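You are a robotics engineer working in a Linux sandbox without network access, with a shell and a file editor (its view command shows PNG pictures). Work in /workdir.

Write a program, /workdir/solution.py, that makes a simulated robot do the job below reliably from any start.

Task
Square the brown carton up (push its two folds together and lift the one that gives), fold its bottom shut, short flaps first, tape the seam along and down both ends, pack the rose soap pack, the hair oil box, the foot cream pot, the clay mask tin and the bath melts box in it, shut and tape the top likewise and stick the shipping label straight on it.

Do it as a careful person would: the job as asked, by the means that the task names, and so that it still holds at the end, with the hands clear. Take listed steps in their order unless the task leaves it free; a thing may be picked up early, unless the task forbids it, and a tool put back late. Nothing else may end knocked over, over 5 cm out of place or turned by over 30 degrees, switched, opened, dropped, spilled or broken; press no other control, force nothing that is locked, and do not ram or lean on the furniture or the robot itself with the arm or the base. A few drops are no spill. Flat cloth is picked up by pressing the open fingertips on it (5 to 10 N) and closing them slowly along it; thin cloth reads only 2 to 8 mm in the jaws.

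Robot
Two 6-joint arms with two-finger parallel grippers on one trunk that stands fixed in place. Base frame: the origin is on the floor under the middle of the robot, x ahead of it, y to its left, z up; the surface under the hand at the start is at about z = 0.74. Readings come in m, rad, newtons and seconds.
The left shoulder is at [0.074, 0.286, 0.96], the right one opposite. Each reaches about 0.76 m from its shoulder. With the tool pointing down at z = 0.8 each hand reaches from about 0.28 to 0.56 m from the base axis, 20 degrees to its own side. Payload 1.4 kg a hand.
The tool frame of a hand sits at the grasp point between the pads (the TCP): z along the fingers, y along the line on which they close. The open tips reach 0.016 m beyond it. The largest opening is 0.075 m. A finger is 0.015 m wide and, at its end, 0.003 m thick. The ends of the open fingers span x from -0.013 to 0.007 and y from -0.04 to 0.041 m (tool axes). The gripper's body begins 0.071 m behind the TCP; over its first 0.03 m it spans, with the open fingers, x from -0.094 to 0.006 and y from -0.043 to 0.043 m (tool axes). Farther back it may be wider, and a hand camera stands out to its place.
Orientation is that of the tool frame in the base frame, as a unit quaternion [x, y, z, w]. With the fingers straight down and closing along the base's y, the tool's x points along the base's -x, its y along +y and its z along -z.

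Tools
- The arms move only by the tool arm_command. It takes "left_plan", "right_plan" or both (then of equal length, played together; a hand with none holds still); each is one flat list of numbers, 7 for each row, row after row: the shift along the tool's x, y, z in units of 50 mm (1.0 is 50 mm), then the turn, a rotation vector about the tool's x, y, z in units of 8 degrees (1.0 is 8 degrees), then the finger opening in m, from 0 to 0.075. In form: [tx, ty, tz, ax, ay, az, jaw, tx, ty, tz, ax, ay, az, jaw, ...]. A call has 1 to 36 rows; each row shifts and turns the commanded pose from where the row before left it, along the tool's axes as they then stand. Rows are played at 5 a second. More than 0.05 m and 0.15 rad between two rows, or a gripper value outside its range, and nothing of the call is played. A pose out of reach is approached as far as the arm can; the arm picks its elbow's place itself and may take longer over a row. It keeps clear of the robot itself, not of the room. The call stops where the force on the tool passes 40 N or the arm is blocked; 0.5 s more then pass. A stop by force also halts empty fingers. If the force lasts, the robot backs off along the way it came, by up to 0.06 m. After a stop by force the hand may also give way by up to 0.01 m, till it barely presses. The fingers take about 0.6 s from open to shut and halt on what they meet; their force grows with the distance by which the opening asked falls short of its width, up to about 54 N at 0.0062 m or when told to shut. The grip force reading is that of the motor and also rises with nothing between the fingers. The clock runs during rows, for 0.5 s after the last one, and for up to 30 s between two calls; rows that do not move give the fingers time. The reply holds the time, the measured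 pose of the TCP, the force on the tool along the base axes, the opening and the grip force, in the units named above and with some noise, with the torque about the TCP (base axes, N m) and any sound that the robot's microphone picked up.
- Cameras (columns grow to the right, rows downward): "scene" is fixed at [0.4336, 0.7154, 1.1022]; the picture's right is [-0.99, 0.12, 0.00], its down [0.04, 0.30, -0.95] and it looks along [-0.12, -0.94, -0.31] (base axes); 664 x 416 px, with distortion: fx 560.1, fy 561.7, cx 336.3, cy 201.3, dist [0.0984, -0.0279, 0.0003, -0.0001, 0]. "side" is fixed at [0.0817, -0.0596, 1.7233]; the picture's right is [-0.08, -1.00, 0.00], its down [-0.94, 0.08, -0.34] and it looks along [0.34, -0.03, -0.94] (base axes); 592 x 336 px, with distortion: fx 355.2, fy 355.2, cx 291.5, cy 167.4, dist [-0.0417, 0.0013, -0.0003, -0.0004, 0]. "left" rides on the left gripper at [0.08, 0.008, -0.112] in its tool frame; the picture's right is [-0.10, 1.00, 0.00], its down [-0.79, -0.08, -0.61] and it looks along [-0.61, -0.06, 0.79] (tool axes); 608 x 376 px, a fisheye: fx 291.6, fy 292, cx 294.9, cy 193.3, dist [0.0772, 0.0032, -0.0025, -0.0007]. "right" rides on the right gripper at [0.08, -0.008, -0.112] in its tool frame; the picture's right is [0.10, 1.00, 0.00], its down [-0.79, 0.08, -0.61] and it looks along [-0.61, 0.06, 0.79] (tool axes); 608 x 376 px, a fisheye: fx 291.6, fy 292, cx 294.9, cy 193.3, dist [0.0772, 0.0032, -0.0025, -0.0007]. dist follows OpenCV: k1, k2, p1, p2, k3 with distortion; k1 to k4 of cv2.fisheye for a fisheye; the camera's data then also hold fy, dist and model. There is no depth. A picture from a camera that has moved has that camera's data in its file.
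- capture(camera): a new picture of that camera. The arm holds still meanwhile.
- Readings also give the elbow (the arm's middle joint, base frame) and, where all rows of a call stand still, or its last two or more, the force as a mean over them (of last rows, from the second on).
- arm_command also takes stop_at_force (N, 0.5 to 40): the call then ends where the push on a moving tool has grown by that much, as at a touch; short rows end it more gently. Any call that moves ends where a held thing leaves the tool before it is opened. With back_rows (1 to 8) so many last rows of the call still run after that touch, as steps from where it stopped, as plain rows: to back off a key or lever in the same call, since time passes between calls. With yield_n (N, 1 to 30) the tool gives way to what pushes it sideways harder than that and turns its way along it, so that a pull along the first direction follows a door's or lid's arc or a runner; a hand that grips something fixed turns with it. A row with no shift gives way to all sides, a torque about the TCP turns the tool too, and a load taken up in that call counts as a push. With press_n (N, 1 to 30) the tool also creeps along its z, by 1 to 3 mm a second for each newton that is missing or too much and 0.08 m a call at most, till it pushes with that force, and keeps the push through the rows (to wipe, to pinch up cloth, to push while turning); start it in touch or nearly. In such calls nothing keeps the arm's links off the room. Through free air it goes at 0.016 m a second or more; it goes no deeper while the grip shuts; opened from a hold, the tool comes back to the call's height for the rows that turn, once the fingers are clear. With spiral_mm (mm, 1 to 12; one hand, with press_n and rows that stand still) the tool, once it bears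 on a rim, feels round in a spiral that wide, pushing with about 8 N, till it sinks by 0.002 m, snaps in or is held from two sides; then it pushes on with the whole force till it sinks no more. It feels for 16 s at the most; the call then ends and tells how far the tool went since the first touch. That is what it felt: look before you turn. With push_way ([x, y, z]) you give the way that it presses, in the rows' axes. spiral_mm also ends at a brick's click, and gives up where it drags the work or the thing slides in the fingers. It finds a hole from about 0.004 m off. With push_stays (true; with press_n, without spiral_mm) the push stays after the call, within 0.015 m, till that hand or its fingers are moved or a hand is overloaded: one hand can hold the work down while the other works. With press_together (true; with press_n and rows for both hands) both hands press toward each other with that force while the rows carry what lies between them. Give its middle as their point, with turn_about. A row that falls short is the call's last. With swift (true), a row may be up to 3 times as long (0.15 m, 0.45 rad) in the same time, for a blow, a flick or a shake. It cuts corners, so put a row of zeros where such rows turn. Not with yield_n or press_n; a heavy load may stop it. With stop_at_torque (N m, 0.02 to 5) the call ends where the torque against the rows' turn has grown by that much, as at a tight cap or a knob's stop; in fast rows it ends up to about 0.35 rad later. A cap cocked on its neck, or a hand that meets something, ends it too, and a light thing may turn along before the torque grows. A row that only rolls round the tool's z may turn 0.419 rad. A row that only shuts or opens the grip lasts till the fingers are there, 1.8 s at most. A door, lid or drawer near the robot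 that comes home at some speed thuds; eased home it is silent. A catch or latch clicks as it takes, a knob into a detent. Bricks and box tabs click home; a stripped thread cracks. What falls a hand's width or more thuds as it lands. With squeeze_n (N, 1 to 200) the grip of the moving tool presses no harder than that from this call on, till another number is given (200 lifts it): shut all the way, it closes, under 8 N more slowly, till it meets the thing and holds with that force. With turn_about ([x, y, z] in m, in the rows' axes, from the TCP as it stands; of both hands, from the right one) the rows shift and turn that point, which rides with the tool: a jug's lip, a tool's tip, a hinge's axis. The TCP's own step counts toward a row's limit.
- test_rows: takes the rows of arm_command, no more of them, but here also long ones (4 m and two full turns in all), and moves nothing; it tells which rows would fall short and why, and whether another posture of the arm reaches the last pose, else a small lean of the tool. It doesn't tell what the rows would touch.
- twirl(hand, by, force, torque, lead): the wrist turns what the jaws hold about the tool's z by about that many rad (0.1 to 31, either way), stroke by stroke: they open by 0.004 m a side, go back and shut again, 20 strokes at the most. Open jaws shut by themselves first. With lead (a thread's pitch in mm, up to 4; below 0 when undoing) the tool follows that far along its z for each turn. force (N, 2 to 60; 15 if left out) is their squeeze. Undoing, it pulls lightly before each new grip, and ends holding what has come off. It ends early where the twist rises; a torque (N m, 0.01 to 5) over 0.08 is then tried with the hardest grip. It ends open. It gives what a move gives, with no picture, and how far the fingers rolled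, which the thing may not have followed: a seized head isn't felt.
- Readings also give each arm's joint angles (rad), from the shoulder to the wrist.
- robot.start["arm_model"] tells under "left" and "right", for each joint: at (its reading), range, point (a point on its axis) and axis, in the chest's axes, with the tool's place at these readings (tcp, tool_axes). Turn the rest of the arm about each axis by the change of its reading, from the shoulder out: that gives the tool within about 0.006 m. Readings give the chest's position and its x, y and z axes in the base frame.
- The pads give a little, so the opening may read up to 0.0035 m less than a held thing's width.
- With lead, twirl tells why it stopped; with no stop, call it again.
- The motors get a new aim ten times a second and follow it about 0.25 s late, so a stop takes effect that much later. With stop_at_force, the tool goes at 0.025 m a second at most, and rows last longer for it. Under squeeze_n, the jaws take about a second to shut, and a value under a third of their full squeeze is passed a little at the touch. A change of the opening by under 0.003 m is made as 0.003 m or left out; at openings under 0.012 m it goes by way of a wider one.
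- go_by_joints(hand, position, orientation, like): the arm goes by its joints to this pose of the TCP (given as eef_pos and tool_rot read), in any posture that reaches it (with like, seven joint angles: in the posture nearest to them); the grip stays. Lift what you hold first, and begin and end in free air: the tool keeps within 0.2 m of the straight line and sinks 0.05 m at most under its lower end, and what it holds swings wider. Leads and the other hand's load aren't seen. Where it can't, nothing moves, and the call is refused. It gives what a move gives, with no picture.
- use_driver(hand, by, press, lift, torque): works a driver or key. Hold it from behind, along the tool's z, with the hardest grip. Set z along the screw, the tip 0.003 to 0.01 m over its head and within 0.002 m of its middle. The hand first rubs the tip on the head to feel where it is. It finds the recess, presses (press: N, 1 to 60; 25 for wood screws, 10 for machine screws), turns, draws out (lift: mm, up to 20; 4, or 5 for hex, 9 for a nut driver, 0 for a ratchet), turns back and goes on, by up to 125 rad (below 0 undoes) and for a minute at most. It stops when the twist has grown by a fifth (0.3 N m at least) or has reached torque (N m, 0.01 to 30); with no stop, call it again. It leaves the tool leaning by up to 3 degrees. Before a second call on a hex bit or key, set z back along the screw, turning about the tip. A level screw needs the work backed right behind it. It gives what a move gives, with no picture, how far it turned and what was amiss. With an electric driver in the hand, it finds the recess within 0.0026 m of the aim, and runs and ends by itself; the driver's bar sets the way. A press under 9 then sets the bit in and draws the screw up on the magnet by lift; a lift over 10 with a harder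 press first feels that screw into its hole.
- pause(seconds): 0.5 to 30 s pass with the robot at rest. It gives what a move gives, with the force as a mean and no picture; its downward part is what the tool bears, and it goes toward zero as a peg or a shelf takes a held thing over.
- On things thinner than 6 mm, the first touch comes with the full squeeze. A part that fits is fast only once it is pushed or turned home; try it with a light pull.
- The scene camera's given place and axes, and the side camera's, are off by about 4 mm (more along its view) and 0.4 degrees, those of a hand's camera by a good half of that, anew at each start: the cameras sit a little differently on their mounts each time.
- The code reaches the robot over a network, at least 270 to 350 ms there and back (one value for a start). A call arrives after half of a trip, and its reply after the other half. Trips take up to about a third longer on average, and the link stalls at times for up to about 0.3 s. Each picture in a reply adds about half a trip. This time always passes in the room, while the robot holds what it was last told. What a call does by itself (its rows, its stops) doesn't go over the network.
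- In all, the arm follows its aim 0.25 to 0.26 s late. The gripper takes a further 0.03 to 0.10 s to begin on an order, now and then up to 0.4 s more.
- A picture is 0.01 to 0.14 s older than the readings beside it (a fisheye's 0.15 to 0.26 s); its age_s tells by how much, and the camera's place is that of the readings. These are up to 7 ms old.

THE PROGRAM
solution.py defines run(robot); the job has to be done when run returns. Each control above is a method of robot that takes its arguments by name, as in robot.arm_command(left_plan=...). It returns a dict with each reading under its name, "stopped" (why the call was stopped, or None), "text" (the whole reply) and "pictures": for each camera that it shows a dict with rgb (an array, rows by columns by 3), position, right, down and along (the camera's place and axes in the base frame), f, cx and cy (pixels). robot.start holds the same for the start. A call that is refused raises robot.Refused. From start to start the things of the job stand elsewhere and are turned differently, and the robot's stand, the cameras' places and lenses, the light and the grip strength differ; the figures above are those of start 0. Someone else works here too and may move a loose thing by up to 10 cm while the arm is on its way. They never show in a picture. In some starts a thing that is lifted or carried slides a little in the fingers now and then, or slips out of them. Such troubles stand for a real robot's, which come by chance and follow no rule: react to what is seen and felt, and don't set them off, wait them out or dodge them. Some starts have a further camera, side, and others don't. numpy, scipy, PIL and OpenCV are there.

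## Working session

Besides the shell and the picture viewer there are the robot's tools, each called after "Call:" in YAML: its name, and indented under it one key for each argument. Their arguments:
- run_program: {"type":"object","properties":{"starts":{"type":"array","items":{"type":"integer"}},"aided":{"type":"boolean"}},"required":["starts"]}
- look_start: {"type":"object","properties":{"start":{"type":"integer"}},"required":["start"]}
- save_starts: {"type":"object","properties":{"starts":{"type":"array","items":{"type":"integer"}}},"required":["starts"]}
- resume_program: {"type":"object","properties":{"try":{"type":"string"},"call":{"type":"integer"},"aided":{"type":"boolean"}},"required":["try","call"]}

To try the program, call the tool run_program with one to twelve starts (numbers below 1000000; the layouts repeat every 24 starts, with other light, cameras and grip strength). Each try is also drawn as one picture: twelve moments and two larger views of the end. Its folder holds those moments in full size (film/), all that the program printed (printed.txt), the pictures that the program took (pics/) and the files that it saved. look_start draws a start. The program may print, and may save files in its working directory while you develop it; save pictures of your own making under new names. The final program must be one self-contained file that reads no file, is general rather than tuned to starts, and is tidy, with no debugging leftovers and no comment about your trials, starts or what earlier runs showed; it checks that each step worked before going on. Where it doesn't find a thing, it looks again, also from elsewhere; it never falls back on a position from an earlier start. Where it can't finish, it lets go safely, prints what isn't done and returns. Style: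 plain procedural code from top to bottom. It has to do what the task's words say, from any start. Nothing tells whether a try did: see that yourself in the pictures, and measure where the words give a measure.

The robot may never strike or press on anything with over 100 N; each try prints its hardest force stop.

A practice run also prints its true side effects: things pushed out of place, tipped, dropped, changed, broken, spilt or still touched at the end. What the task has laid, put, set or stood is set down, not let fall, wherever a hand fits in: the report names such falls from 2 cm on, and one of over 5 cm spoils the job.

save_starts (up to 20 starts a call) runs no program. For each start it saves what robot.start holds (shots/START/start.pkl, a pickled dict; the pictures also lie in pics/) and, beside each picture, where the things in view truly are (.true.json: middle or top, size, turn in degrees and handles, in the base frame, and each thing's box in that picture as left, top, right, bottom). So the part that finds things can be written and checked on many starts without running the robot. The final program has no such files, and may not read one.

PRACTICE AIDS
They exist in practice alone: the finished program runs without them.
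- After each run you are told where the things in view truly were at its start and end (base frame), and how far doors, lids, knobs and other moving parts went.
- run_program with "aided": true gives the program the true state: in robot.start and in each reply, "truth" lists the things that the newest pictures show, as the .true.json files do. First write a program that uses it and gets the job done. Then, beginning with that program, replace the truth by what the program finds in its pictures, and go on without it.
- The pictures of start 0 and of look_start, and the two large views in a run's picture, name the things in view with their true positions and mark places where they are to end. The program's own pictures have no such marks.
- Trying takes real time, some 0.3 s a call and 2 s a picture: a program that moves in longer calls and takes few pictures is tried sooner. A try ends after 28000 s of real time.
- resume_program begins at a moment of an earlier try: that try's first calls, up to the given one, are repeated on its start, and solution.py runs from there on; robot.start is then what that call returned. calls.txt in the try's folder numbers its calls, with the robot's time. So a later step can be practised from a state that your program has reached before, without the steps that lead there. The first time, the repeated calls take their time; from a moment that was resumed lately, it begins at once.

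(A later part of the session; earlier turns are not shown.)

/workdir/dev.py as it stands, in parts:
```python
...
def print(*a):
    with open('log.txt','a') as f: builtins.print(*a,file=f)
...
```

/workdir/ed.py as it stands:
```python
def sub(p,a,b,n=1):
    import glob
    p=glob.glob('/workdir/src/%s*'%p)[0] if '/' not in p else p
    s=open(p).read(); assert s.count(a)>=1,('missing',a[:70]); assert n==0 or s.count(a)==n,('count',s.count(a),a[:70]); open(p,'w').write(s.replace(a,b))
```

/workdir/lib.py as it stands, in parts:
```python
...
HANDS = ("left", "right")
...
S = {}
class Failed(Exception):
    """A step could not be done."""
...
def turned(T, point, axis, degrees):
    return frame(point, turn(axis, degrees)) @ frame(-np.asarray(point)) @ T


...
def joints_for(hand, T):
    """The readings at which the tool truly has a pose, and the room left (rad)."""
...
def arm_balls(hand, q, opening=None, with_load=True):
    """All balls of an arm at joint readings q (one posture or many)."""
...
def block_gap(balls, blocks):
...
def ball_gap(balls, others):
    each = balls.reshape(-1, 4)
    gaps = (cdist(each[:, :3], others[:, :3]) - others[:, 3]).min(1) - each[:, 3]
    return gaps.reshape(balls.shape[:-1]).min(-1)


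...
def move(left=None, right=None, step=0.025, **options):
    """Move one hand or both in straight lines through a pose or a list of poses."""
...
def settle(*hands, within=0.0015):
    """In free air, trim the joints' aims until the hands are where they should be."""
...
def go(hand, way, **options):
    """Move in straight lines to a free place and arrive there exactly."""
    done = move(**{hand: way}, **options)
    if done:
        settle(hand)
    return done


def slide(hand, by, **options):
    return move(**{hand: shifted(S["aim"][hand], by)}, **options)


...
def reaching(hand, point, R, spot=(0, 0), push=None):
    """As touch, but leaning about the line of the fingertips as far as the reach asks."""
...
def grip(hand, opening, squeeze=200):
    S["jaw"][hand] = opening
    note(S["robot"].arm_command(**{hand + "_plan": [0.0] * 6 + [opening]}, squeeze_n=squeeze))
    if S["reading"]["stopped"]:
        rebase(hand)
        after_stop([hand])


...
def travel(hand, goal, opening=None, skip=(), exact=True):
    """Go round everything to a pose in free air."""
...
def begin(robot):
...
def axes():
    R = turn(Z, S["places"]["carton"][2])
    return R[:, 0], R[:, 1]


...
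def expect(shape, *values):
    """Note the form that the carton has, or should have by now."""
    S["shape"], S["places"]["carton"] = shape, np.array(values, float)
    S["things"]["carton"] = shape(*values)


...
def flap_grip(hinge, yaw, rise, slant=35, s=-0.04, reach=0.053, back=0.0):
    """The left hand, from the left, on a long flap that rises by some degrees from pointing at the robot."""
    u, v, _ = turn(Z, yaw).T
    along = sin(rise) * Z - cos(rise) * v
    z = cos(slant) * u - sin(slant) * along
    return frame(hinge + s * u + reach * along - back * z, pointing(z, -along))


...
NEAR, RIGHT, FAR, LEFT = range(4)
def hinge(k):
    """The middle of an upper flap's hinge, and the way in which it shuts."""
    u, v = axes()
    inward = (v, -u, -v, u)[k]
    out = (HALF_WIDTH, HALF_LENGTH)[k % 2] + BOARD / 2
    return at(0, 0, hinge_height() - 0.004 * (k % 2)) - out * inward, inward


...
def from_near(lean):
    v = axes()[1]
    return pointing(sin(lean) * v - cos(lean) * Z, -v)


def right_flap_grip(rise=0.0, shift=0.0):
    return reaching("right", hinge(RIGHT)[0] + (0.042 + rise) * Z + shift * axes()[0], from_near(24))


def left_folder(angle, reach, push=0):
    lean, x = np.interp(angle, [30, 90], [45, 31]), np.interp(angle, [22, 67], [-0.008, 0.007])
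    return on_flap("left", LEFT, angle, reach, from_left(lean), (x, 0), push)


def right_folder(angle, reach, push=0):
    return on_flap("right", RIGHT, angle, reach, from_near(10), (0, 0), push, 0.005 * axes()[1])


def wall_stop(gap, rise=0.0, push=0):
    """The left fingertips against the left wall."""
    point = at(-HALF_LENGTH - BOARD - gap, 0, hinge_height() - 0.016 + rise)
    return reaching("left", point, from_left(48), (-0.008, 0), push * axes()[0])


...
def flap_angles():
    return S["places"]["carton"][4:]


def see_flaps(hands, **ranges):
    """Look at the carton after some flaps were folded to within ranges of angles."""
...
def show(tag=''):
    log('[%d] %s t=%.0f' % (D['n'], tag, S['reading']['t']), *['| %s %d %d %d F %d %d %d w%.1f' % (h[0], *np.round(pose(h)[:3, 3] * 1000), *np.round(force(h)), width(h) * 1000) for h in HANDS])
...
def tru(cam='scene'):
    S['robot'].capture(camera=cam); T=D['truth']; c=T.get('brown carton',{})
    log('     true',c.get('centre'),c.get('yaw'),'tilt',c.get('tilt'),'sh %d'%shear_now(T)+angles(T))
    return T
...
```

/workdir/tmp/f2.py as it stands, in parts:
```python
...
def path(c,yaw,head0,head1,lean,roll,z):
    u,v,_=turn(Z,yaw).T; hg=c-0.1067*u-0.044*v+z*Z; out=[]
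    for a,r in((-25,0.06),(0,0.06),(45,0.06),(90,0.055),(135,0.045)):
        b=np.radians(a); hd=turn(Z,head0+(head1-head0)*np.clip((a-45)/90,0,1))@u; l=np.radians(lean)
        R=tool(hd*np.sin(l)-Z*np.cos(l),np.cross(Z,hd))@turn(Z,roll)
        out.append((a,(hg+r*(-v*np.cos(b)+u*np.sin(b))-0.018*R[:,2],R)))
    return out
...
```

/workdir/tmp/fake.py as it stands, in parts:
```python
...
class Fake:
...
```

```bash
cd /workdir; cat src/p9f_pack.py; cat exp/r.py exp/upto.py exp/full.py; cat on.sh r.sh lg.sh ov.sh; ls tmp | head -100
```

```text
# ---------------------------------------------------------------------- packing

SLOTS = {"rose soap pack": (0.053, 0.031), "hair oil box": (-0.046, 0.038),
         "foot cream pot": (-0.065, -0.03), "clay mask tin": (-0.004, -0.028),
         "bath melts box": (0.061, -0.033)}
FLOOR = TABLE + 0.009


def spreader(k, angle, reach=0.055):
    """Shut fingers on the inner face of a short flap."""
    hand, R = ("left", from_left(24)) if k == LEFT else ("right", from_near(8))
    middle, inward = hinge(k)
    normal = cos(angle) * inward - sin(angle) * Z
    point = middle + reach * (sin(angle) * inward + cos(angle) * Z) + 0.003 * normal
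    return reaching(hand, point, R, (0.007 * (k == LEFT), 0), -4 * (angle < 0) * normal)


def near_flap_grip(angle, reach=0.055):
    u, v = axes()
    along = cos(angle) * Z + sin(angle) * v
    return frame(hinge(NEAR)[0] + 0.04 * u + reach * along, pointing(-along, -u))


def spread_long_flaps():
    """With the far flap in the left hand, bend both long flaps outward."""
    def bend(*parts):
        move([turned(held, hinge(FAR)[0], axes()[0], -40 * part) for part in parts],
             [near_flap_grip(-16 * part) for part in parts], step=0.012)

    held = turned(S["aim"]["left"], hinge(FAR)[0], axes()[0], -flap_angles()[FAR])
    travel("right", near_flap_grip(flap_angles()[NEAR], 0.12), 0.05, exact=False)
    go("right", near_flap_grip(flap_angles()[NEAR]))
    grip("right", 0.0)
    bend(0.33, 0.67, 1)
    #D show("long spread"); tru()
    wait(5)
    bend(0.55)
    grip("right", 0.03)
    move(right=near_flap_grip(-9, 0.13))
    let_flap_go()
    see_flaps(HANDS, near=(-16, 0), far=(-30, -6))


def spread_short_flaps():
    """Bend the short flaps outward, to make room for a hand in the carton."""
    approach(lambda: {"left": spreader(LEFT, 8, 0.12), "right": spreader(RIGHT, 8, 0.12)}, 0.0)
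    move(spreader(LEFT, 15), spreader(RIGHT, 15))
    settle(*HANDS)
    move(*[[spreader(k, angle) for angle in range(0, -65, -16)] for k in (LEFT, RIGHT)], step=0.012)
    #D show("spread"); tru()
    wait(5)
    move(*[[spreader(k, -45), spreader(k, -15, 0.07), spreader(k, -10, 0.13)] for k in (LEFT, RIGHT)])
    see_flaps(HANDS, left=(-62, -14), right=(-62, -14))


def hold_of(name, spin, lean, short=0.0):
    """The hand on a good, in the good's frame: turned about it, leaning, and short of its middle."""
    height = GOODS[name][0][2]
    low = max(0.3 * height, 0.008 + 0.008 * abs(sin(lean)), 0.033 + 0.085 * sin(lean) - 0.135 * cos(lean))
    tip = np.array([(0.62 * height - low) * np.tan(np.radians(lean)) - short, 0, low])
    return flat(0, 0, spin) @ tip_at(tip, pointing(sin(lean) * X - cos(lean) * Z, -X))


def spins_of(name):
    (length, _, _), is_round, _ = GOODS[name]
    return range(0, 360, 20 if is_round else 90 if length < 0.06 else 180)


def span_of(name, hold):
    """How wide a good is between the jaws."""
    (length, across, _), is_round, _ = GOODS[name]
    along, sideways = np.abs(hold[:2, 1])
    if is_round:
        return length
    return min(length * along + across * sideways, (across + 0.035 * along) / (sideways + 1e-6))


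def good_balls(name, hold):
    (length, across, height), is_round, _ = GOODS[name]
    x, y = (length - height) / 2, (across - height) / 2
    middles = ring(0, 0, height / 2, x, y, 6) if is_round else grid([-x, 0, x], [-y, y], [height / 2])
    return put(inverse(hold), np.c_[middles, np.full(6, height / 2)])


def hover(T, rise=0.06):
    return shifted(T, rise * Z - 0.3 * rise * T[..., :3, 2])


def taking_ease(hand, name, places, holds, opening=None):
    """How comfortably a hand takes a good from each place (x, y, yaw) with each hold."""
    poses = flat(*np.transpose(places), TABLE)[:, None] @ np.array(holds)
    poses = np.stack([poses, hover(poses)], -3)
    q, room = joints_for(hand, poses)
    score = 0.2 * room.min(-1)
    some = score > -0.01
    if some.any():
        opening = min(OPEN, GOODS[name][0][1] + 0.024) if opening is None else opening
        gaps = clearance(hand, q[some], opening, (name, "table", "arm")).min(-1)
        cameras = apply(poses[some][:, 0], [0.085, 0, -0.119])[:, 2] - 0.022 - TABLE
        score[some] = np.min([score[some], gaps, cameras], 0)
    return score


def in_slot(name, lean, rise=0.0):
    """The right hand with a good in the carton, leaning toward the nearer end and the nearer side."""
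    s, t = SLOTS[name]
    T = flat(*at(s, t, 0)[:2], S["places"]["carton"][2], FLOOR + 0.005 + rise)
    T = T @ frame(R=turn(X, 12 * np.sign(t)) @ turn(Z, 180 * (s < 0))) @ hold_of(name, 0, lean)
    return T if rise < 0.15 else reaching("right", apply(T, 0.016 * Z), T[:3, :3])


def slot_leans(name):
    """The least and the greatest lean with which the right hand fits in."""
    leans = np.arange(-12, 41, 4)
    poses = [[in_slot(name, lean, rise) for rise in (0.008, 0.04, 0.08, 0.11)] for lean in leans]
    score = ease("right", poses, GOODS[name][0][1] + 0.004, ("arm", "table", *GOODS)).min(1)
    return leans[score > min(0.004, score.max() - 0.002)][[0, -1]]


def holds_for(name, leans, spins=None):
    return [hold_of(name, spin, lean) for lean in leans for spin in spins or spins_of(name)]


def any_holds(name):
    """All holds on a good, the better ones first."""
    leans = 15, 0, 30, 40, 47, 54
    if GOODS[name][1]:
        return holds_for(name, leans)
    holds = [hold_of(name, spin + skew, lean, short) for skew in (0, 12, -12, 24, -24)
             for short in (0, 0.21 * GOODS[name][0][0]) for lean in leans for spin in spins_of(name)]
    return [hold for hold in holds if span_of(name, hold) < 0.066]


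def best_ease(hand, name, holds):
    return taking_ease(hand, name, [S["places"][name]], holds).max()


def free_spots(name, hands, leans, margin):
    """Free places for a good, and how comfortably some hand could take it from there."""
    spots = grid(np.arange(S["edge"] + 0.06, 0.6, 0.025), np.arange(-0.3, 0.23, 0.025))
    balls = np.c_[spots, np.full((len(spots), 2), [TABLE + 0.03, np.hypot(*GOODS[name][0][:2]) / 2])]
    spots = spots[(block_gap(balls[:, None], all_but(name)) > 0.012)
                  & (block_gap(balls[:, None], S["things"]["carton"]) > margin)]
    places = np.array([(*spot, yaw) for spot in spots for yaw in range(0, 360, 30)]).reshape(-1, 3)
    holds = holds_for(name, leans, [0])
    rating = np.max([taking_ease(hand, name, places, holds).max(1) for hand in hands], 0)
    rating = rating.reshape(len(spots), *((12, 1) if GOODS[name][1] else (2, 6)))
    return places, np.broadcast_to(rating.max(1, keepdims=True), rating.shape).ravel()


def plan_shift(name, places, rating, holds, opening=None):
    """How comfortably a good can be brought to one of some rated places, and how: hand, hold, place."""
    rating = np.minimum(rating, 0.02) - 0.005 * np.hypot(*(places - S["places"][name])[:, :2].T)
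    best = (-1.0, None)
    for hand in HANDS:
        taking = taking_ease(hand, name, [S["places"][name]], holds, opening)[0].clip(max=0.018)
        taking -= 0.004 * np.arange(len(holds)) / len(holds)
        for k in np.argsort(-taking)[:10]:
            some = rating > best[0] + 0.001
            if taking[k] > best[0] + 0.001 and some.any():
                score = taking_ease(hand, name, places[some], [holds[k]], opening)[:, 0]
                score = np.minimum(score, rating[some])
                if min(score.max(), taking[k]) > best[0]:
                    best = min(score.max(), taking[k]), (hand, holds[k], places[some][score.argmax()])
    return best


def finger_holds(name, way):
    """Shut fingers that move a good along a way: from behind it, or nearly upright on its top."""
    top, way = GOODS[name][0][2], turn(Z, -S["places"][name][2]) @ unit(way)
    holds = []
    for behind, leans in ((True, (25, 45, 58, 68)), (False, (10, 28))):
        for roll, lean in grid((0, 60, -60), leans):
            R = turn(Z, np.arange(0, 360, 20)) @ pointing(sin(lean) * X - cos(lean) * Z, -X) @ turn(Z, roll)
            if not behind:
                holds += list(tip_at((top + 0.005) * Z - 0.22 * GOODS[name][0][1] * way, R))
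                continue
            spots = (top - 0.004) * Z - np.arange(0.022, 0.08, 0.003)[:, None, None] * way
            options = frame(spots - R @ [0, 0, 0.016 - 0.009 / cos(lean)], R)
            gaps = block_gap(put(options, hand_balls(0.0)[:30]), good_blocks(name, 0, 0, 0, 0))
            holds += list(options[(gaps > 0.001).argmax(0), range(len(R))])
    return holds


def plan_drag(name):
    """As plan_shift, for a fingertip that moves a good over the table to where it can be gripped."""
    here, best = S["places"][name], (-1.0, None)
    for way in ring(0, 0, 0, 1, 1, 16):
        ways = np.outer([0.035, 0.06, 0.09], way)
        passing = flat(*(here + np.linspace(0.4, 1, 4)[:, None, None] * ways).T, TABLE)
        free = block_gap(put(passing, good_balls(name, np.eye(4))), all_but(name)).min(1) > 0.004
        places = here + ways[free & (here[0] + ways[:, 0] > S["edge"] + 0.05)]
        if len(places):
            rating = np.min([np.max([taking_ease(hand, name, places + off * X, any_holds(name)).max(1)
                                     for hand in HANDS], 0) for off in (0, 0.012)], 0)
            if rating.max() > best[0]:
                best = max(best, plan_shift(name, places, rating, finger_holds(name, way), 0.0),
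                           key=lambda each: each[0])
    return best


def plan_bringing(name, spots):
    """A shift of a good to one of some spots or, if that is too tight, a drag: ease, step and how."""
    score, how = plan_shift(name, *spots, any_holds(name))
    if score < 0:
        dragged, way = plan_drag(name)
        if dragged > score + 0.002:
            return dragged, drag_good, way
    return score, shift_good, how


def plan_gathering(name):
    """The step that a good needs now, if it would be hard to reach beside the open carton."""
    things, place = dict(S["things"]), S["places"]["carton"]
    S["lower"] = (90, 90, 90, 90)
    first = standing(*work_place(0.37), 90, 0, 0, 0, 0)
    future = standing(*work_place(0.42, 0.08), 90, -8, -40, -22, -40)
    S["things"] = {key: things[key] for key in things if key not in GOODS} | {"carton": future}
    balls = put(flat(*S["places"][name], TABLE), good_balls(name, np.eye(4)))
    spots = None
    if (block_gap(balls, first + future + flat_carton(*place[:3])) < 0.008
            or max(best_ease(hand, name, any_holds(name)) for hand in HANDS) < 0.008):
        S["things"] = things | {"carton": first + future + flat_carton(*place[:3])}
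        spots = free_spots(name, HANDS, (15, 35), 0.045)
    S["things"], S["lower"] = things, (0, 0, 0, 0)
    return plan_bringing(name, spots) if spots else (0.0, None, None)


def packing_holds(name):
    least, most = slot_leans(name)
    return holds_for(name, (*np.linspace(least, most, 3)[[1, 0, 2]], most + 6, least - 6))


def plan_packing(name):
    """How comfortably a good can be taken for packing, and the step that it needs first."""
    best = best_ease("right", name, packing_holds(name)), None, None
    if best[0] < 0.008:
        other = plan_bringing(name, free_spots(name, ["right"], slot_leans(name), 0.03))
        if other[0] > best[0] + 0.002:
            return other
    return best


def take_good(hand, name, holds):
    """Pick a good up with the best of some holds, and tell which."""
    chosen = []

    def hovers():
        score = np.minimum(taking_ease(hand, name, [S["places"][name]], holds)[0], 0.012)
        chosen[:] = [holds[np.argmax(score - 0.004 * np.arange(len(holds)) / len(holds))]]
        return {hand: hover(flat(*S["places"][name], TABLE) @ chosen[0], 0.07)}

    for _ in range(3):
        approach(hovers, OPEN, name)
        hovers()
        hold = chosen[0]
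        T = flat(*S["places"][name], TABLE) @ hold
        S["jaw"][hand] = min(OPEN, span_of(name, hold) + 0.024)
        go(hand, hover(T, 0.04))
        go(hand, T, step=0.015)
        grip(hand, 0.0, 25)
        if min(abs(width(hand) + 0.001 - size) for size in GOODS[name][0]) < 0.006:
            del S["things"][name]
            S["load"] = name, hand, hold
            carry(hand, good_balls(name, hold), 0.8)
            move(**{hand: hover(T, 0.07)})
            return hold
        grip(hand, OPEN)
        move(**{hand: hover(T, 0.07)})
    raise Failed("the %s cannot be gripped" % name)


def set_down(hand, T, wider):
    """Lower what is held till it stands, near a pose, and open the fingers by some more."""
    go(hand, shifted(T, 0.012 * Z), step=0.015)
    for _ in range(2):
        if pose(hand)[2, 3] > T[2, 3] + 0.003:
            feel(hand, (T[2, 3] - 0.008 - pose(hand)[2, 3]) * Z, 8)
    #D log("   off", np.round(1000 * (pose(hand) - T)[:3, 3]))
    S["load"] = None
    carry(hand)
    grip(hand, min(OPEN, width(hand) + wider))


def lay_good(name, hand, hold, place):
    T = flat(*place, TABLE) @ hold
    travel(hand, hover(T, 0.06), exact=False)
    set_down(hand, T, 0.02)
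    remember(name, place + [0, 0, 0 if GOODS[name][1] else wrap(heading(hold @ frame(R=turn(Z, 90))), 90)])
    move(**{hand: hover(T, 0.07)})


def shift_good(name, hand, hold, place):
    park(OTHER[hand])
    take_good(hand, name, [hold])
    lay_good(name, hand, hold, place)


def drag_good(name, hand, hold, place):
    way = place - S["places"][name]
    park(OTHER[hand])
    travel(hand, hover(flat(*S["places"][name], TABLE) @ hold), 0.0, exact=False)
    if see_thing(name, hand):
        return
    T = flat(*S["places"][name], TABLE) @ hold
    tip = apply(T, 0.016 * Z)
    down = 8 * Z * (tip[2] > TABLE + GOODS[name][0][2])
    go(hand, shifted(T, 0.75e-3 * down))
    move(**{hand: [loaded(hand, T, -down, tip),
                   loaded(hand, shifted(T, way), 3 * unit(way) - down, tip + way)]}, step=0.008)
    #D show("dragged")
    move(**{hand: [shifted(T, 0.9 * way + 0.01 * Z), hover(shifted(T, 0.9 * way))]})
    remember(name, S["places"][name] + way)
    see_thing(name, hand)


def gather_goods():
    """Bring the goods that the standing carton would cut off to better places."""
    for name in sorted(GOODS, key=lambda name: -S["places"][name][0]):
        for _ in range(3):
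            score, step, how = plan_gathering(name)
            #D step and log("gather", name, "%.3f" % score, step.__name__, how and (how[0], how[2]))
            if not how or score < -0.012:
                break
            step(name, *how)


def open_for_packing():
    if S["shape"] is lying:
        stand_up(*work_place(0.42, 0.08))
    else:
        travel("left", long_flap_grip(FAR, flap_angles()[FAR], 0.07), 0.04, exact=False)
        go("left", long_flap_grip(FAR, flap_angles()[FAR]))
        grip("left", 0.0)
    spread_long_flaps()
    spread_short_flaps()


def fell_in(name):
    """Whether a good that was lost over the open carton is gone from the table."""
    s, t, _ = apply(inverse(flat(*S["places"]["carton"][:3])), S["places"][name] * [1, 1, 0])
    if abs(s) > HALF_LENGTH + 0.04 or abs(t) > HALF_WIDTH + 0.02:
        return False
    try:
        see_thing(name)
    except Failed:
        del S["things"][name]
    return name not in S["things"]


def pack_good(name):
    if name not in S["things"] or fell_in(name):
        return
    for _ in range(4):
        score, step, how = plan_packing(name)
        #D log("pack", name, slot_leans(name), "%.3f" % score, how and (step.__name__, how[0], how[2]))
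        if score < -0.006:
            raise Failed("the %s is out of reach" % name)
        if not how:
            break
        step(name, *how)
    park("left")
    hold = take_good("right", name, packing_holds(name))
    lean = -np.degrees(np.arcsin(hold[2, 0]))
    lean = np.clip(lean, *slot_leans(name))
    travel("right", in_slot(name, lean, 0.19), exact=False)
    see_carton("right")
    go("right", in_slot(name, lean, 0.18))
    go("right", [in_slot(name, lean, rise) for rise in (0.11, 0.055)])
    T = in_slot(name, lean)
    if width("right") < 0.02:
        raise Slipped("the %s has left the fingers" % name)
    set_down("right", T, 0.008)
    move(right=[shifted(T, -0.035 * T[:3, 2]), *[in_slot(name, lean, rise) for rise in (0.07, 0.11, 0.18)]])
    #D tru("right"); log("     good", good_truth(name))


import glob
def run(robot):
    restore(robot, glob.glob('/workdir/runs/%s_start%d' % (FROM, start_no()))[0], MARK)
    try:
        for name, step in STEPS.items(): step(); mark(name)
    except Failed as e: log('FAILED', e)
    finally: save_pics()
whole=run
def run(robot):
    global attempt
    del JOB[UPTO+1:]
    if ONCE:
        def attempt(step,*what):
            try: return step(*what)
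            except (Failed,S['robot'].Refused) as e: log("TROUBLE [%d]" % D["n"], e); tru(); raise
    try: whole(robot)
    finally: save_pics()
whole=run
def run(robot):
    try: whole(robot)
    finally: save_pics()
#!/bin/bash
# on.sh FROM MARK UPTO [rest of the current step as a list of functions]
cd /workdir; python3 build.py exp/on.py "FROM='$1';MARK='$2';UPTO=$3;FIRST=[$4]"
#!/bin/bash
# r.sh FROM MARK "name=step,..."
cd /workdir; python3 build.py exp/r.py "FROM='$1';MARK='$2';STEPS=dict($3)"
#!/bin/bash
# lg.sh NNN [grep -v pattern]
cd /workdir; for d in $(ls -d runs/$1*); do echo "## $d"; grep -v "] hardest press\|calibrate\|^found\|^travel\|STOPPED touch${2:+\|$2}" $d/log.txt | awk '/^     true/{sub(/^ +true/," T"); printf "%s",$0;next}{printf "\n%s",$0}' | tr -s ' ' | cut -c1-${W:-190} | tail -${N:-200}; echo; grep -A22 Traceback $d/printed.txt | tail -6; done
#!/bin/bash
# ov.sh NNN: overview of a run
cd /workdir; for d in $(ls -dv runs/$1*); do echo "${d#runs/}: $(grep '^==' $d/log.txt | grep -v ready | awk '{printf "%s@%s ", $2, $5}' | awk '{print $(NF-1), $NF}') stops $(grep -c 'STOPPED stop' $d/log.txt) reach $(grep -c 'out of reach' $d/log.txt)"; grep "TROUBLE\|^==" $d/log.txt | awk '/^==/{k=$2;next}{print "    after " k ": " $0}' | cut -c1-120; grep -A30 Traceback $d/printed.txt | tail -4; done
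F.pkl
a.png
b.png
ba0.pkl
ba3.pkl
ba6.pkl
bb0.pkl
bb3.pkl
bb6.pkl
c1.py
c2.py
c3.py
c4.py
c5.py
col.py
design.py
drags.py
dry.txt
e1.py
f1.py
f2.py
fake.py
fit.py
fit2.py
free0.pkl
free17.pkl
free20.pkl
free23.pkl
free3.pkl
free6.pkl
g.py
g2.py
kp.py
lay.py
lays.py
m0.png
m1.png
m2.png
o.py
o003.png
o008.png
o013.png
o022.png
o026.png
o031.png
o040.png
o045.png
o1
o2
ov.py
p9a_old.py
poses.pkl
prep.py
prep0.pkl
prep17.pkl
prep20.pkl
prep23.pkl
prep3.pkl
prep6.pkl
t.py
t1.py
t10.py
t11.py
t12.py
t2.py
t3.py
t4.py
t5.py
t6.py
t7.py
t8.py
t9.py
v.py
var.json
wg.py
wh.py
wh2.py
wl.py
wp.py
wq.py
x1.py
```

```bash
cd /workdir; cat dry.py; cat tmp/wp.py; cat exp/on.py; cat build.py; cat off.py | head -40
```

```text
"""dry.py [layouts]: the whole job with an ideal robot and no vision; prints the tight spots"""
import sys; sys.path.insert(0,'/workdir')
from off import *
import traceback, multiprocessing as mp
KNOWN={0:(.553,-.526,19),3:(.557,-.452,16),17:(.488,-.661,9),20:(.634,-.525,1),22:(.682,-.607,20)}
OFF={0:(.196,-.66),17:(.144,-.76),20:(.292,-.61),22:(.292,-.76),23:(.292,-.76)}
W={}
def where():
    f=sys._getframe(2); names=[]
    while f: names.append(f.f_code.co_name); f=f.f_back
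    names=[n for n in names if n not in('f','play','move','go','slide','settle','feel','travel','grip','both','bend','roll','approach','park','<listcomp>','arm_command')]
    return names[0]
class Ideal(Fake):
    def arm_command(s,**kw):
        plans={h:np.reshape(kw[h+'_plan'],(-1,7)) for h in HANDS if h+'_plan' in kw}; n=len(next(iter(plans.values()))); fn=where(); Q={}
        for h in HANDS:
            T=frame(s.r[h+'_eef_pos'],Rotation.from_quat(s.r[h+'_tool_rot']).as_matrix()); Ts=[]
            for k in range(n):
                if h in plans: T=T@nudge(np.r_[plans[h][k,:3]*0.05,plans[h][k,3:6]*8])
                Ts.append(T)
            Q[h]=solve_arm(h,np.array(Ts))
        B={h:arm_balls(h,Q[h][0],with_load=False) for h in HANDS}
        def put_(kind,v,limit):
            if v<limit: W[fn,kind]=min(W.get((fn,kind),9),v)
        put_('arms',min(ball_gap(B['left'][k],B['right'][k]) for k in range(n)),0.025)
        for h in plans:
            put_(h[0]+'spare',Q[h][1].min(),0.011); put_(h[0]+'frame',block_gap(B[h],ROBOT_FRAME).min(),0.0); put_(h[0]+'room',block_gap(B[h],S['room']).min(),0.0)
            L=arm_balls(h,Q[h][0]); put_(h[0]+'table',(L[...,2]-L[...,3]).min()-TABLE,-0.03)
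            for name,bl in S['things'].items():
                if name!='carton' and not (name=='gun' and 'gun' in fn) and not (name in GOODS and fn.endswith('_good') and np.linalg.norm(S['places'][name][:2]-pose(h)[:2,3])<0.13 and name==W.get('good')) and not(name=='label' and 'label' in fn): put_(h[0]+':'+name.split()[-2 if name in GOODS else 0],block_gap(L,bl).min(),0.002)
        r=Fake.arm_command(s,**kw); r['text']=''
        for h in HANDS: r[h+'_force']=[0,0,20]
        if fn=='grip_gun' and S['jaw']['right']==0: r['right_width']=0.0217
        elif fn=='take_good':
            for h in plans:
                if S['jaw'][h]==0: r[h+'_width']=GOODS[W['good']][0][1]
        elif S['load'] and S['jaw'][S['load'][1]]==0: r[S['load'][1]+'_width']=0.0217 if S['load'][0]=='gun' else GOODS[S['load'][0]][0][1]
        if fn=='lay_tape': r['text']='heard: rip'
        if fn=='cut_tape' and S['aim']['right'][2,3]>0 and W.setdefault('cuts',0)%3==2: r['text']='heard: snap'
        if fn=='cut_tape': W['cuts']+=1
        return r
def one(n):
    W.clear(); W['n']=n; D['stdout']=0; D['quiet']=1; D['n']=0
    T=model.truth(n); c=T['brown carton']; x,y=c['centre'][:2]
    cl=T.get('purple face cloth'); edge,side=OFF.get(n) or ((cl['centre'][0]-0.108,cl['centre'][1]-1.045) if cl else (round((x-0.025)/0.05)*0.05+0.025-0.18,round((y+0.005)/0.05)*0.05-0.51))
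    def survey_():
        S['edge']=edge; S['room']=[block((-0.5,1.2),(-1.2,side-0.015),(0,1.05))]
        for k in GOODS: remember(k,np.r_[T[k]['centre'][:2],T[k]['yaw']])
        l=T['shipping label']; remember('label',np.r_[l['centre'][:2],wrap(l['yaw']+(90 if l['size'][0]<l['size'][1] else 0),180)])
        remember('gun',np.array(KNOWN.get(n,(edge+0.36,side+0.108,11)))); remember('card',np.array([max(edge+0.45,T['bath melts box']['centre'][0]+0.07),y-0.03,0])); S['lower']=(0,)*4; expect(flat_carton,x,y,c['yaw'])
        for h in HANDS: park(h)
    def see_carton_(*hands,scan=()):
        v=S['places']['carton'].copy(); fn=where()
        if scan and scan[0][0]==3: v[3]=18 if v[3]<30 else 90
        for k,ch in scan:
            if k>3 and len(ch)>3: v[k]={'crease_short_flaps':68,'fold_long_flaps':50,'tape_seam':90}.get(sys._getframe(2).f_code.co_name,v[k])
        expect(S['shape'],*v); return False
    def see_thing_(name,*hands): W['good']=name; return False
    def fell(name): W['good']=name; return False
    shows=iter([False,True]*3)
    nothing=lambda *a,**k: None
    lib.__dict__.update(see_carton=see_carton_,see_thing=see_thing_,see_gun_in_hand=lambda:True,label_shows=lambda *a:next(shows),snap=nothing,snaps=nothing,tru=lambda *a:{},mark=nothing,gun_truth=nothing,inspect_ends=nothing,good_truth=nothing,label_truth=nothing,fell_in=fell)
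    if hasattr(lib,'DRY'): lib.DRY()
    begin(Ideal(n)); out=''
    try:
        survey_()
        for k,(words,step,*what) in enumerate(JOB[1:]): step(*what)
    except Failed as e: out='FAILED at %s: %s [%s]'%(words,e,' '.join(f.name for f in traceback.extract_tb(e.__traceback__)[1:]))
    except Exception: out=traceback.format_exc()[-700:]
    by={}
    for key,v in W.items():
        if isinstance(key,tuple): by.setdefault(key[0],[]).append('%s%d'%(key[1],round(v*1000)))
    return '%d t=%d %s | '%(n,S['reading']['t'],out)+'; '.join('%s %s'%(k,' '.join(v)) for k,v in by.items())
if __name__=='__main__':
    with mp.Pool(2) as p:
        for line in p.imap(one,[int(a) for a in sys.argv[1:]] or range(24)): print(line,flush=True)
import sys; sys.path.insert(0,'/workdir')
import dry; from dry import *
def DRY():
    if not hasattr(lib,'su0'):
        lib.su0=lib.stand_up
        def stand_up(*a):
            print(W['n'],'stand',S['places']['carton'],'->',np.array(a),'edge %.2f'%S['edge'],{k.split()[-2]:S['places'][k][:2].round(2).tolist() for k in GOODS} if S['lower'][0] and W['n'] in(2,19,22,23,4) else '',flush=True); lib.su0(*a)
        lib.stand_up=stand_up
        lib.pg0=lib.plan_gathering
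        def pg(name):
            r=lib.pg0(name)
            if r[1]: print(W['n'],'gather',name,'%.3f'%r[0],r[1].__name__,S['places'][name],r[2] and r[2][2],flush=True)
            return r
        lib.plan_gathering=pg
lib.DRY=DRY
del JOB[8:]
with mp.Pool(2) as p:
    for line in p.imap(one,[int(a) for a in sys.argv[1:]] or range(24)): print(line,flush=True)
import glob
def run(robot):
    restore(robot, glob.glob('/workdir/runs/%s_start%d' % (FROM, start_no()))[0], MARK)
    try:
        for f in FIRST: f()
        for k in range(D['k']+len(FIRST[:1]), UPTO+1): attempt(*JOB[k][1:]); mark('%d' % k, JOB[k][0])
    except Failed as e: log('FAILED', e)
    finally: save_pics()
"""build.py final | build.py EXP [text to add] | imported: load()"""
import sys,glob,re,os
os.chdir(os.path.dirname(os.path.abspath(__file__)))
def parts(): return ''.join(open(f).read() for f in sorted(glob.glob('src/p*.py')))
def dev(): return re.sub(r'#D ','',parts())+'\n'+open('src/dev.py').read()
open('lib.py','w').write(dev())
if __name__=='__main__':
    a=sys.argv[1:]
    if a and a[0]=='final': open('solution.py','w').write(re.sub(r'^ *#D .*\n','',parts(),flags=re.M).rstrip()+'\n')
    elif a: open('solution.py','w').write(dev()+'\n'+open(a[0]).read()+'\n'+'\n'.join(a[1:])+'\n')
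import sys,glob; sys.path[:0]=['/workdir','/workdir/tmp']
import lib; from lib import *; from fake import Fake; import model; from tools_m import montage
D['stdout']=1
def loadrun(k):
    d=sorted(glob.glob('runs/%s*'%k))[-1]; P,s=pickle.load(open(d+'/pics.pkl','rb')); n=int(d.split('start')[1]); S.clear(); S.update(s); S['shape']=globals().get(S.get('shape')); S['robot']=Fake(n%24); S['fault']=dict.fromkeys(HANDS,USUAL_FAULT) if k.startswith('045') else S['fault']; return [develop(p) for p in P],n
def overlay(pic,blocks,cover=(),s=1,im=None):
    if im is None: im=cv2.resize(pic['rgb'][:,:,::-1],None,fx=s,fy=s,interpolation=cv2.INTER_CUBIC); e=cv2.resize(cv2.morphologyEx(pic['free'],cv2.MORPH_GRADIENT,np.ones((2,2))),im.shape[1::-1]); im[e>0]=(255,255,0)
    m=edge_marks(pic,blocks,cover)
    for p in (project(pic,mark_points(blocks,m))+0.5)*s-0.5: cv2.circle(im,tuple(np.round(p*8).astype(int).tolist()),10,(0,0,255),-1,cv2.LINE_AA,3)
    return im
def prep(n):
    P,s=pickle.load(open('tmp/prep%d.pkl'%n,'rb')); S.clear(); S.update(s); S['robot']=Fake(n%24); return P
def crops(pics,c,B,k,w=140,h=110,s=2,cover=()):
    sc=[in_view(p,c+grid([-.04,0,.04],[-.04,.04],[0]))[1].mean()**3/np.linalg.norm(p['eye']-c) for p in pics]; out=[]
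    for i in np.argsort(sc)[::-1][:k]:
        p=pics[i]; x,y=project(p,c[None])[0].astype(int); x0=np.clip(x-w,0,p['rgb'].shape[1]-2*w); y0=np.clip(y-h,0,p['rgb'].shape[0]-2*h); out.append(overlay(p,B,cover,s=s)[s*y0:s*(y0+2*h),s*x0:s*(x0+2*w)])
    return out
def ortho(pics,z=TABLE,x=(0.1,0.95),y=(-0.8,0.6),r=0.0025):
    xs=np.arange(x[1],x[0],-r); ys=np.arange(y[1],y[0],-r); P=np.stack([*np.meshgrid(xs,ys,indexing='ij'),np.full((len(xs),len(ys)),z)],-1); st=[]
    for p in pics:
        (a,b),s=in_view(p,P); im=p['rgb'][a,b].astype(np.float32); im[~s]=np.nan; st.append(im)
    import warnings; warnings.simplefilter('ignore'); im=np.nan_to_num(np.nanmedian(st,0))[:,:,::-1].astype(np.uint8).copy()
    for v in np.arange(0.1,1,0.1): cv2.line(im,(0,int((x[1]-v)/r)),(12,int((x[1]-v)/r)),(0,0,255))
    return im
```

```bash
cd /workdir; cat > tmp/t1.py <<'E'
import sys; sys.path.insert(0,'/workdir')
from off import *
begin(Fake(6)); S['edge']=0.2; S['lower']=(0,)*4
for pl in((0.37,-0.17,-58),(0.35,-0.2,-54),(0.42,-0.19,-62),(0.47,-0.17,-58)):
  expect(standing,*pl,90,0,0,0,0); u,v=axes()
  for lean in (24,14):
    out=[]
    for a in (0,15,25,35,45,55):
        m=hinge(RIGHT)[0]; T=turned(reaching('right',m+0.042*Z,from_near(lean)),m,v,-a)
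        q,room=joints_for('right',T); B=arm_balls('right',q,0.003)
        L=lambda T: arm_balls('left',joints_for('left',T)[0],0.003)
        far=flap_grip(hinge(FAR)[0],pl[2],90,35)
        bl=[S['things']['carton'][k] for k in(1,7)]
        out.append('%d: r%.2f c%d far%d f0:%d f45:%d f90:%d'%(a,room,1000*block_gap(B,bl),*[1000*ball_gap(B[None],L(t))[0] for t in(far,left_folder(0,.06),left_folder(45,.06),left_folder(90,.06))]))
    print(pl,lean,' | '.join(out))
E
OMP_NUM_THREADS=1 python3 tmp/t1.py
```

```text
(0.37, -0.17, -58) 24 0: r0.65 c39 far92 f0:157 f45:102 f90:60 | 15: r0.82 c36 far53 f0:109 f45:61 f90:23 | 25: r0.92 c33 far33 f0:70 f45:26 f90:-9 | 35: r0.96 c28 far20 f0:32 f45:-12 f90:-32 | 45: r0.84 c20 far-8 f0:1 f45:-43 f90:-44 | 55: r0.64 c1 far-14 f0:-16 f45:-44 f90:-56
(0.37, -0.17, -58) 14 0: r0.44 c41 far88 f0:158 f45:102 f90:60 | 15: r0.60 c34 far50 f0:109 f45:64 f90:17 | 25: r0.69 c26 far30 f0:69 f45:25 f90:-20 | 35: r0.78 c13 far0 f0:30 f45:-14 f90:-53 | 45: r0.78 c2 far-38 f0:-2 f45:-47 f90:-59 | 55: r0.59 c1 far-47 f0:-28 f45:-56 f90:-71
(0.35, -0.2, -54) 24 0: r0.62 c39 far92 f0:157 f45:102 f90:60 | 15: r0.82 c36 far53 f0:109 f45:61 f90:22 | 25: r0.94 c33 far33 f0:70 f45:26 f90:-12 | 35: r0.82 c28 far20 f0:32 f45:-12 f90:-33 | 45: r0.72 c20 far-2 f0:1 f45:-43 f90:-44 | 55: r0.61 c1 far-11 f0:-11 f45:-47 f90:-58
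(0.35, -0.2, -54) 14 0: r0.44 c41 far88 f0:156 f45:102 f90:60 | 15: r0.63 c34 far50 f0:109 f45:64 f90:17 | 25: r0.75 c26 far30 f0:69 f45:25 f90:-21 | 35: r0.87 c13 far0 f0:30 f45:-14 f90:-56 | 45: r0.83 c2 far-30 f0:-3 f45:-47 f90:-60 | 55: r0.63 c1 far-48 f0:-30 f45:-60 f90:-70
(0.42, -0.19, -62) 24 0: r0.62 c39 far92 f0:157 f45:102 f90:60 | 15: r0.80 c36 far53 f0:109 f45:61 f90:23 | 25: r0.92 c33 far33 f0:70 f45:26 f90:-5 | 35: r1.04 c28 far20 f0:32 f45:-12 f90:-31 | 45: r0.86 c20 far-5 f0:1 f45:-43 f90:-44 | 55: r0.68 c1 far-12 f0:-13 f45:-44 f90:-58
(0.42, -0.19, -62) 14 0: r0.37 c41 far88 f0:158 f45:102 f90:60 | 15: r0.56 c34 far50 f0:109 f45:64 f90:18 | 25: r0.67 c26 far30 f0:69 f45:25 f90:-19 | 35: r0.77 c13 far0 f0:30 f45:-14 f90:-49 | 45: r0.80 c2 far-34 f0:-2 f45:-47 f90:-57 | 55: r0.61 c1 far-49 f0:-29 f45:-59 f90:-70
(0.47, -0.17, -58) 24 0: r0.50 c39 far92 f0:157 f45:102 f90:63 | 15: r0.73 c36 far53 f0:109 f45:61 f90:26 | 25: r0.88 c33 far33 f0:70 f45:26 f90:0 | 35: r1.03 c28 far20 f0:32 f45:-12 f90:-22 | 45: r0.91 c20 far-2 f0:1 f45:-43 f90:-43 | 55: r0.74 c1 far-10 f0:-11 f45:-48 f90:-53
(0.47, -0.17, -58) 14 0: r0.14 c41 far88 f0:153 f45:102 f90:63 | 15: r0.45 c34 far50 f0:109 f45:64 f90:25 | 25: r0.60 c26 far30 f0:69 f45:25 f90:-12 | 35: r0.74 c13 far0 f0:30 f45:-14 f90:-43 | 45: r0.83 c2 far-29 f0:-3 f45:-47 f90:-53 | 55: r0.64 c1 far-46 f0:-30 f45:-60 f90:-75
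```

```bash
cd /workdir; cat > tmp/e1.py <<'E'
from ed import sub
sub('p9c_','''def right_flap_grip(rise=0.0, shift=0.0):
    return reaching("right", hinge(RIGHT)[0] + (0.042 + rise) * Z + shift * axes()[0], from_near(24))
''','''def right_flap_grip(angle=0, rise=0.0, shift=0.0):
    middle = hinge(RIGHT)[0] + shift * axes()[0]
    T = reaching("right", middle + (0.042 + rise) * Z, from_near(24))
    return turned(T, middle, axes()[1], -angle)
''')
sub('p9c_','''    u = axes()[0]
    S["jaw"]["left"] = 0.0
    travel("left", left_folder(-25, 0.11), 0.0, exact=False)
    move(left=left_folder(-18, 0.062))
    move(left=[left_folder(angle, 0.06) for angle in range(0, 91, 15)], step=0.015)
    move(left=[left_folder(90, 0.05), left_folder(105, 0.05, 3)], step=0.015)
    move(left=[left_folder(45, 0.07), left_folder(0, 0.085), wall_stop(0.03, 0.07)])
    grip("right", 0.03)
    move(right=right_flap_grip(0.07))
''','''    """The right flap is bent in first: between the long flaps it keeps the carton square."""
    travel("left", left_folder(-35, 0.12), 0.0, exact=False)
    move(right=[right_flap_grip(angle) for angle in (32, 42, 52)], step=0.012)
    #D show("bent"); tru()
    move(right=[right_flap_grip(angle) for angle in (42, 32, 24)], step=0.012)
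    move(left=left_folder(-18, 0.062))
    #D show("back"); tru()
    arc = ((0, 24), (15, 24), (30, 24), (45, 22), (60, 18), (75, 13), (90, 8))
    move([left_folder(angle, 0.06) for angle, _ in arc], [right_flap_grip(angle) for _, angle in arc], step=0.015)
    #D show("left 90"); tru()
    move(left=[left_folder(90, 0.05), left_folder(105, 0.05, 3)], step=0.015)
    move(left=[left_folder(45, 0.07), left_folder(0, 0.085), wall_stop(0.03, 0.07)])
    move(right=right_flap_grip(20), step=0.012)
    grip("right", 0.03)
    slide("right", -0.07 * S["aim"]["right"][:3, 2])
''')
sub('p9c_','''    see_flaps(HANDS, left=(35, 75))
    S["jaw"].update(left=0.05, right=0.0)
    move([wall_stop(0.02, 0.03), wall_stop(0.008)], [right_folder(-25, 0.11), right_folder(-22, 0.065)])
    settle(*HANDS)
    arc = ((-5, 0), (0, 1), (15, 4), (30, 5), (45, 5), (60, 5), (75, 5), (90, 4))
''','''    see_flaps(HANDS, left=(3, 75), right=(3, 43))
    if flap_angles()[LEFT] < 30:
        raise Failed("the left flap has not given way")
    S["jaw"].update(left=0.05, right=0.0)
    move([wall_stop(0.02, 0.03), wall_stop(0.008)], [right_folder(-12, 0.11), right_folder(-8, 0.065)])
    settle(*HANDS)
    arc = ((10, 0), (20, 1), (32, 3), (45, 4), (60, 5), (75, 5), (90, 4))
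''')
sub('p9c_','right_flap_grip(0.07)}','right_flap_grip(0, 0.07)}')
sub('p9c_','''    move(right=right_flap_grip(0, 0.7 * skew), step=0.008)
    go("right", right_flap_grip())
    #D show("squared"); tru()
''','''    move(right=right_flap_grip(0, 0, 0.7 * skew), step=0.008)
    go("right", right_flap_grip())
    #D show("squared"); tru()
    move(right=[right_flap_grip(angle) for angle in (11, 22)], step=0.008)
    #D show("begun"); tru()
''')
E
python3 tmp/e1.py && python3 build.py && OMP_NUM_THREADS=1 python3 dry.py 6 23 && ./r.sh 089 2 "a=fold_first_short_flaps"
```

```text
6 t=1004  | crease_short_flaps arms17; grip_gun rspare8; let_gun_go rroom-3; take_good rspare8; pack_good rspare10; fold_spread_flaps arms14; lay_tape lspare11; lay_label arms24
23 t=1083  | crack_open l:mask-7; lean_over l:mask-5; stand_up lspare0; fold_far_flap rspare10; fold_spread_flaps arms19; lay_label arms23
```

Call:
resume_program:
  try: "089_start6"
  call: 114
  aided: true

```text
start 6: the program ran to its end; ended at 367 s after 55 calls; force stops 0; side effects: none; picture: runs/093_start6/film.png
truly, at the start (base frame, m): brown carton middle [0.525, -0.155, 0.742], turned -90.0 degrees; rose soap pack middle [0.443, 0.167, 0.754], turned 77.0 degrees; brown carton inside top [0.483, -0.155, 0.818], turned -90.0 degrees; hair oil box middle [0.535, 0.183, 0.757], turned 78.0 degrees; foot cream pot middle [0.4, -0.02, 0.759], turned -7.0 degrees; clay mask tin middle [0.543, 0.063, 0.754], turned 20.0 degrees; bath melts box middle [0.421, 0.079, 0.758], turned 4.0 degrees; shipping label middle [0.64, 0.115, 0.815], turned -90.0 degrees; purple face cloth middle [0.452, 0.385, 0.768], its own corners [[0.475, 0.497, 0.743], [0.511, 0.38, 0.745], [0.418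, 0.271, 0.743], [0.516, 0.402, 0.786]], 21% lying open; brown carton left bottom flap middle [0.443, -0.125, 0.748], turned to 0.0 degrees (shut 90.0, open 0.0); brown carton front bottom flap middle [0.439, -0.155, 0.742], turned to 0.0 degrees (shut 90.0, open 0.0); brown carton back bottom flap middle [0.439, -0.305, 0.751], turned to 0.0 degrees (shut 90.0, open 0.0); brown carton left wall middle [0.525, -0.125, 0.748], turned to 2.0 degrees (shut 90.0, open 0.0); brown carton right bottom flap middle [0.443, -0.335, 0.744], turned to -0.0 degrees (shut 90.0, open 0.0); brown carton back wall middle [0.525, -0.305, 0.751], turned to 178.0 degrees (shut 90.0, open 0.0); brown carton left top flap middle [0.607, -0.125, 0.748], turned to 0.0 degrees (shut 90.0, open 0.0)
truly, at the end (base frame, m): brown carton middle [0.379, -0.245, 0.864], turned -27.0 degrees; rose soap pack middle [0.443, 0.167, 0.754], turned 77.0 degrees; brown carton inside top [0.414, -0.177, 0.906], turned -27.0 degrees; hair oil box middle [0.535, 0.183, 0.757], turned 78.0 degrees; foot cream pot middle [0.397, -0.007, 0.759], turned -5.0 degrees; clay mask tin middle [0.543, 0.063, 0.754], turned 20.0 degrees; bath melts box middle [0.421, 0.079, 0.758], turned 4.0 degrees; shipping label middle [0.64, 0.115, 0.815], turned -90.0 degrees; brown carton left bottom flap middle [0.317, -0.128, 0.946], turned to -1.3 degrees (shut 90.0, open 0.0); brown carton right bottom flap middle [0.498, -0.22, 0.945], turned to 17.1 degrees (shut 90.0, open 0.0); brown carton front bottom flap middle [0.379, -0.246, 0.95], turned to -1.3 degrees (shut 90.0, open 0.0); brown carton back bottom flap middle [0.451, -0.1, 0.949], turned to -12.3 degrees (shut 90.0, open 0.0); brown carton left wall middle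 [0.318, -0.128, 0.864], turned to 90.5 degrees (shut 90.0, open 0.0); brown carton back wall middle [0.447, -0.107, 0.864], turned to 89.5 degrees (shut 90.0, open 0.0); brown carton right wall middle [0.508, -0.224, 0.864], turned to 90.5 degrees (shut 90.0, open 0.0); brown carton left top flap middle [0.318, -0.128, 0.782], turned to -0.0 degrees (shut 90.0, open 0.0)
truly, parts that move: brown carton left bottom flap turns from 90 (shut) to 0 (open) degrees: 0 at the start, -11.9 to 8 on the way, -1.3 at the end; brown carton front bottom flap turns from 90 (shut) to 0 (open) degrees: 0 at the start, -1.5 to 0 on the way, -1.3 at the end; brown carton back bottom flap turns from 90 (shut) to 0 (open) degrees: 0 at the start, -28.6 to 0 on the way, -12.3 at the end; brown carton left wall turns from 90 (shut) to 0 (open) degrees: 2 at the start, 2 to 101.3 on the way, 90.5 at the end; brown carton right bottom flap turns from 90 (shut) to 0 (open) degrees: -0 at the start, -0.2 to 50.9 on the way, 17.1 at the end; brown carton back wall turns from 90 (shut) to 0 (open) degrees: 178 at the start, 78.7 to 178 on the way, 89.5 at the end; brown carton left top flap turns from 90 (shut) to 0 (open) degrees: 0 at the start, 0 to 0 on the way, -0 at the end; brown carton right wall turns from 90 (shut) to 0 (open) degrees: 90.3 at the start, 60.1 to 101.3 on the way, 90.5 at the end
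```

```bash
cd /workdir; ./lg.sh 093
```

```text
## runs/093_start6

choose left gripping [25. 35.] ease 0.029
 seen [ 0.53 -0.169 -89.663 90.528] 0.73 err 1 -2 yaw 0.3 sh 90
 [124] STOPPED stopped in row 2 (left hand): the held thing left the tool; the commanded pose is now the measured o
[126] pinch t=312 | l 437 -129 924 F 0 -1 -1 w3.4 | r 244 -420 1030 F 0 0 0 w0.0 T [0.517, -0.167, 0.748] -90.0 tilt 5 sh 88 bB=-16
part 1
[128] hanging t=317 | l 503 -83 1034 F -2 3 0 w3.2 | r 244 -420 1030 F 1 0 -1 w0.0 T [0.382, -0.221, 0.97] -53.0 tilt 102 sh 89 bB=-6
[131] down t=320 | l 483 -101 966 F 3 -2 2 w3.2 | r 244 -420 1030 F 0 0 1 w0.0 T [0.372, -0.219, 0.864] -54.0 tilt 90 sh 86 bB=-2
 seen [ 0.442 -0.176 -55.68 88.28 -2.623 -0.69 -1.125 -1.12 ] 0.68 err 5 1 yaw -1.7 sh 86 bB=-2
 seen [ 0.438 -0.179 -54.054 86.823 0.508 -0.84 -4.773 -0.566] 0.77 err 1 -1 yaw -0.1 sh 86 bB=-2
[147] squared t=337 | l 485 -101 967 F 1 -2 1 w3.2 | r 501 -271 965 F -3 0 0 w2.6 T [0.379, -0.227, 0.865] -54.0 tilt 90 sh 90 bB=-2
[149] begun t=340 | l 484 -100 966 F 1 0 1 w3.2 | r 488 -253 961 F 5 1 2 w2.6 T [0.376, -0.225, 0.864] -54.0 tilt 90 sh 89 rB=21
[154] bent t=348 | l 326 -18 1011 F 2 -3 1 w0.0 | r 473 -235 944 F 0 0 4 w2.6 T [0.374, -0.223, 0.864] -55.0 tilt 90 sh 89 bB=-2 rB=50
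[157] back t=353 | l 349 -53 970 F -1 3 -2 w0.0 | r 486 -255 962 F -3 -1 0 w2.6 T [0.374, -0.23, 0.867] -53.0 tilt 91 sh 88 bB=-2 rB=24
[159] left 90 t=357 | l 413 -142 947 F -6 6 13 w0.0 | r 507 -281 969 F -1 -5 -4 w2.7 T [0.362, -0.281, 0.868] -30.0 tilt 91 sh 62 bB=-21 lB=8 rB=12
 seen [ 0.438 -0.182 -51.734 89.467 1.73 20.976 -6.813 6.754] 0.27 err 25 -6 yaw -24.7 sh 90 bB=-12 rB=17
 searched [ 0.412 -0.176 -27.04 90.618 0.865 14.804 -11.591 -0.475] 0.67 err -2 0 yaw -0.0 sh 90 bB=-12 rB=17
FAILED the left flap has not given way
```

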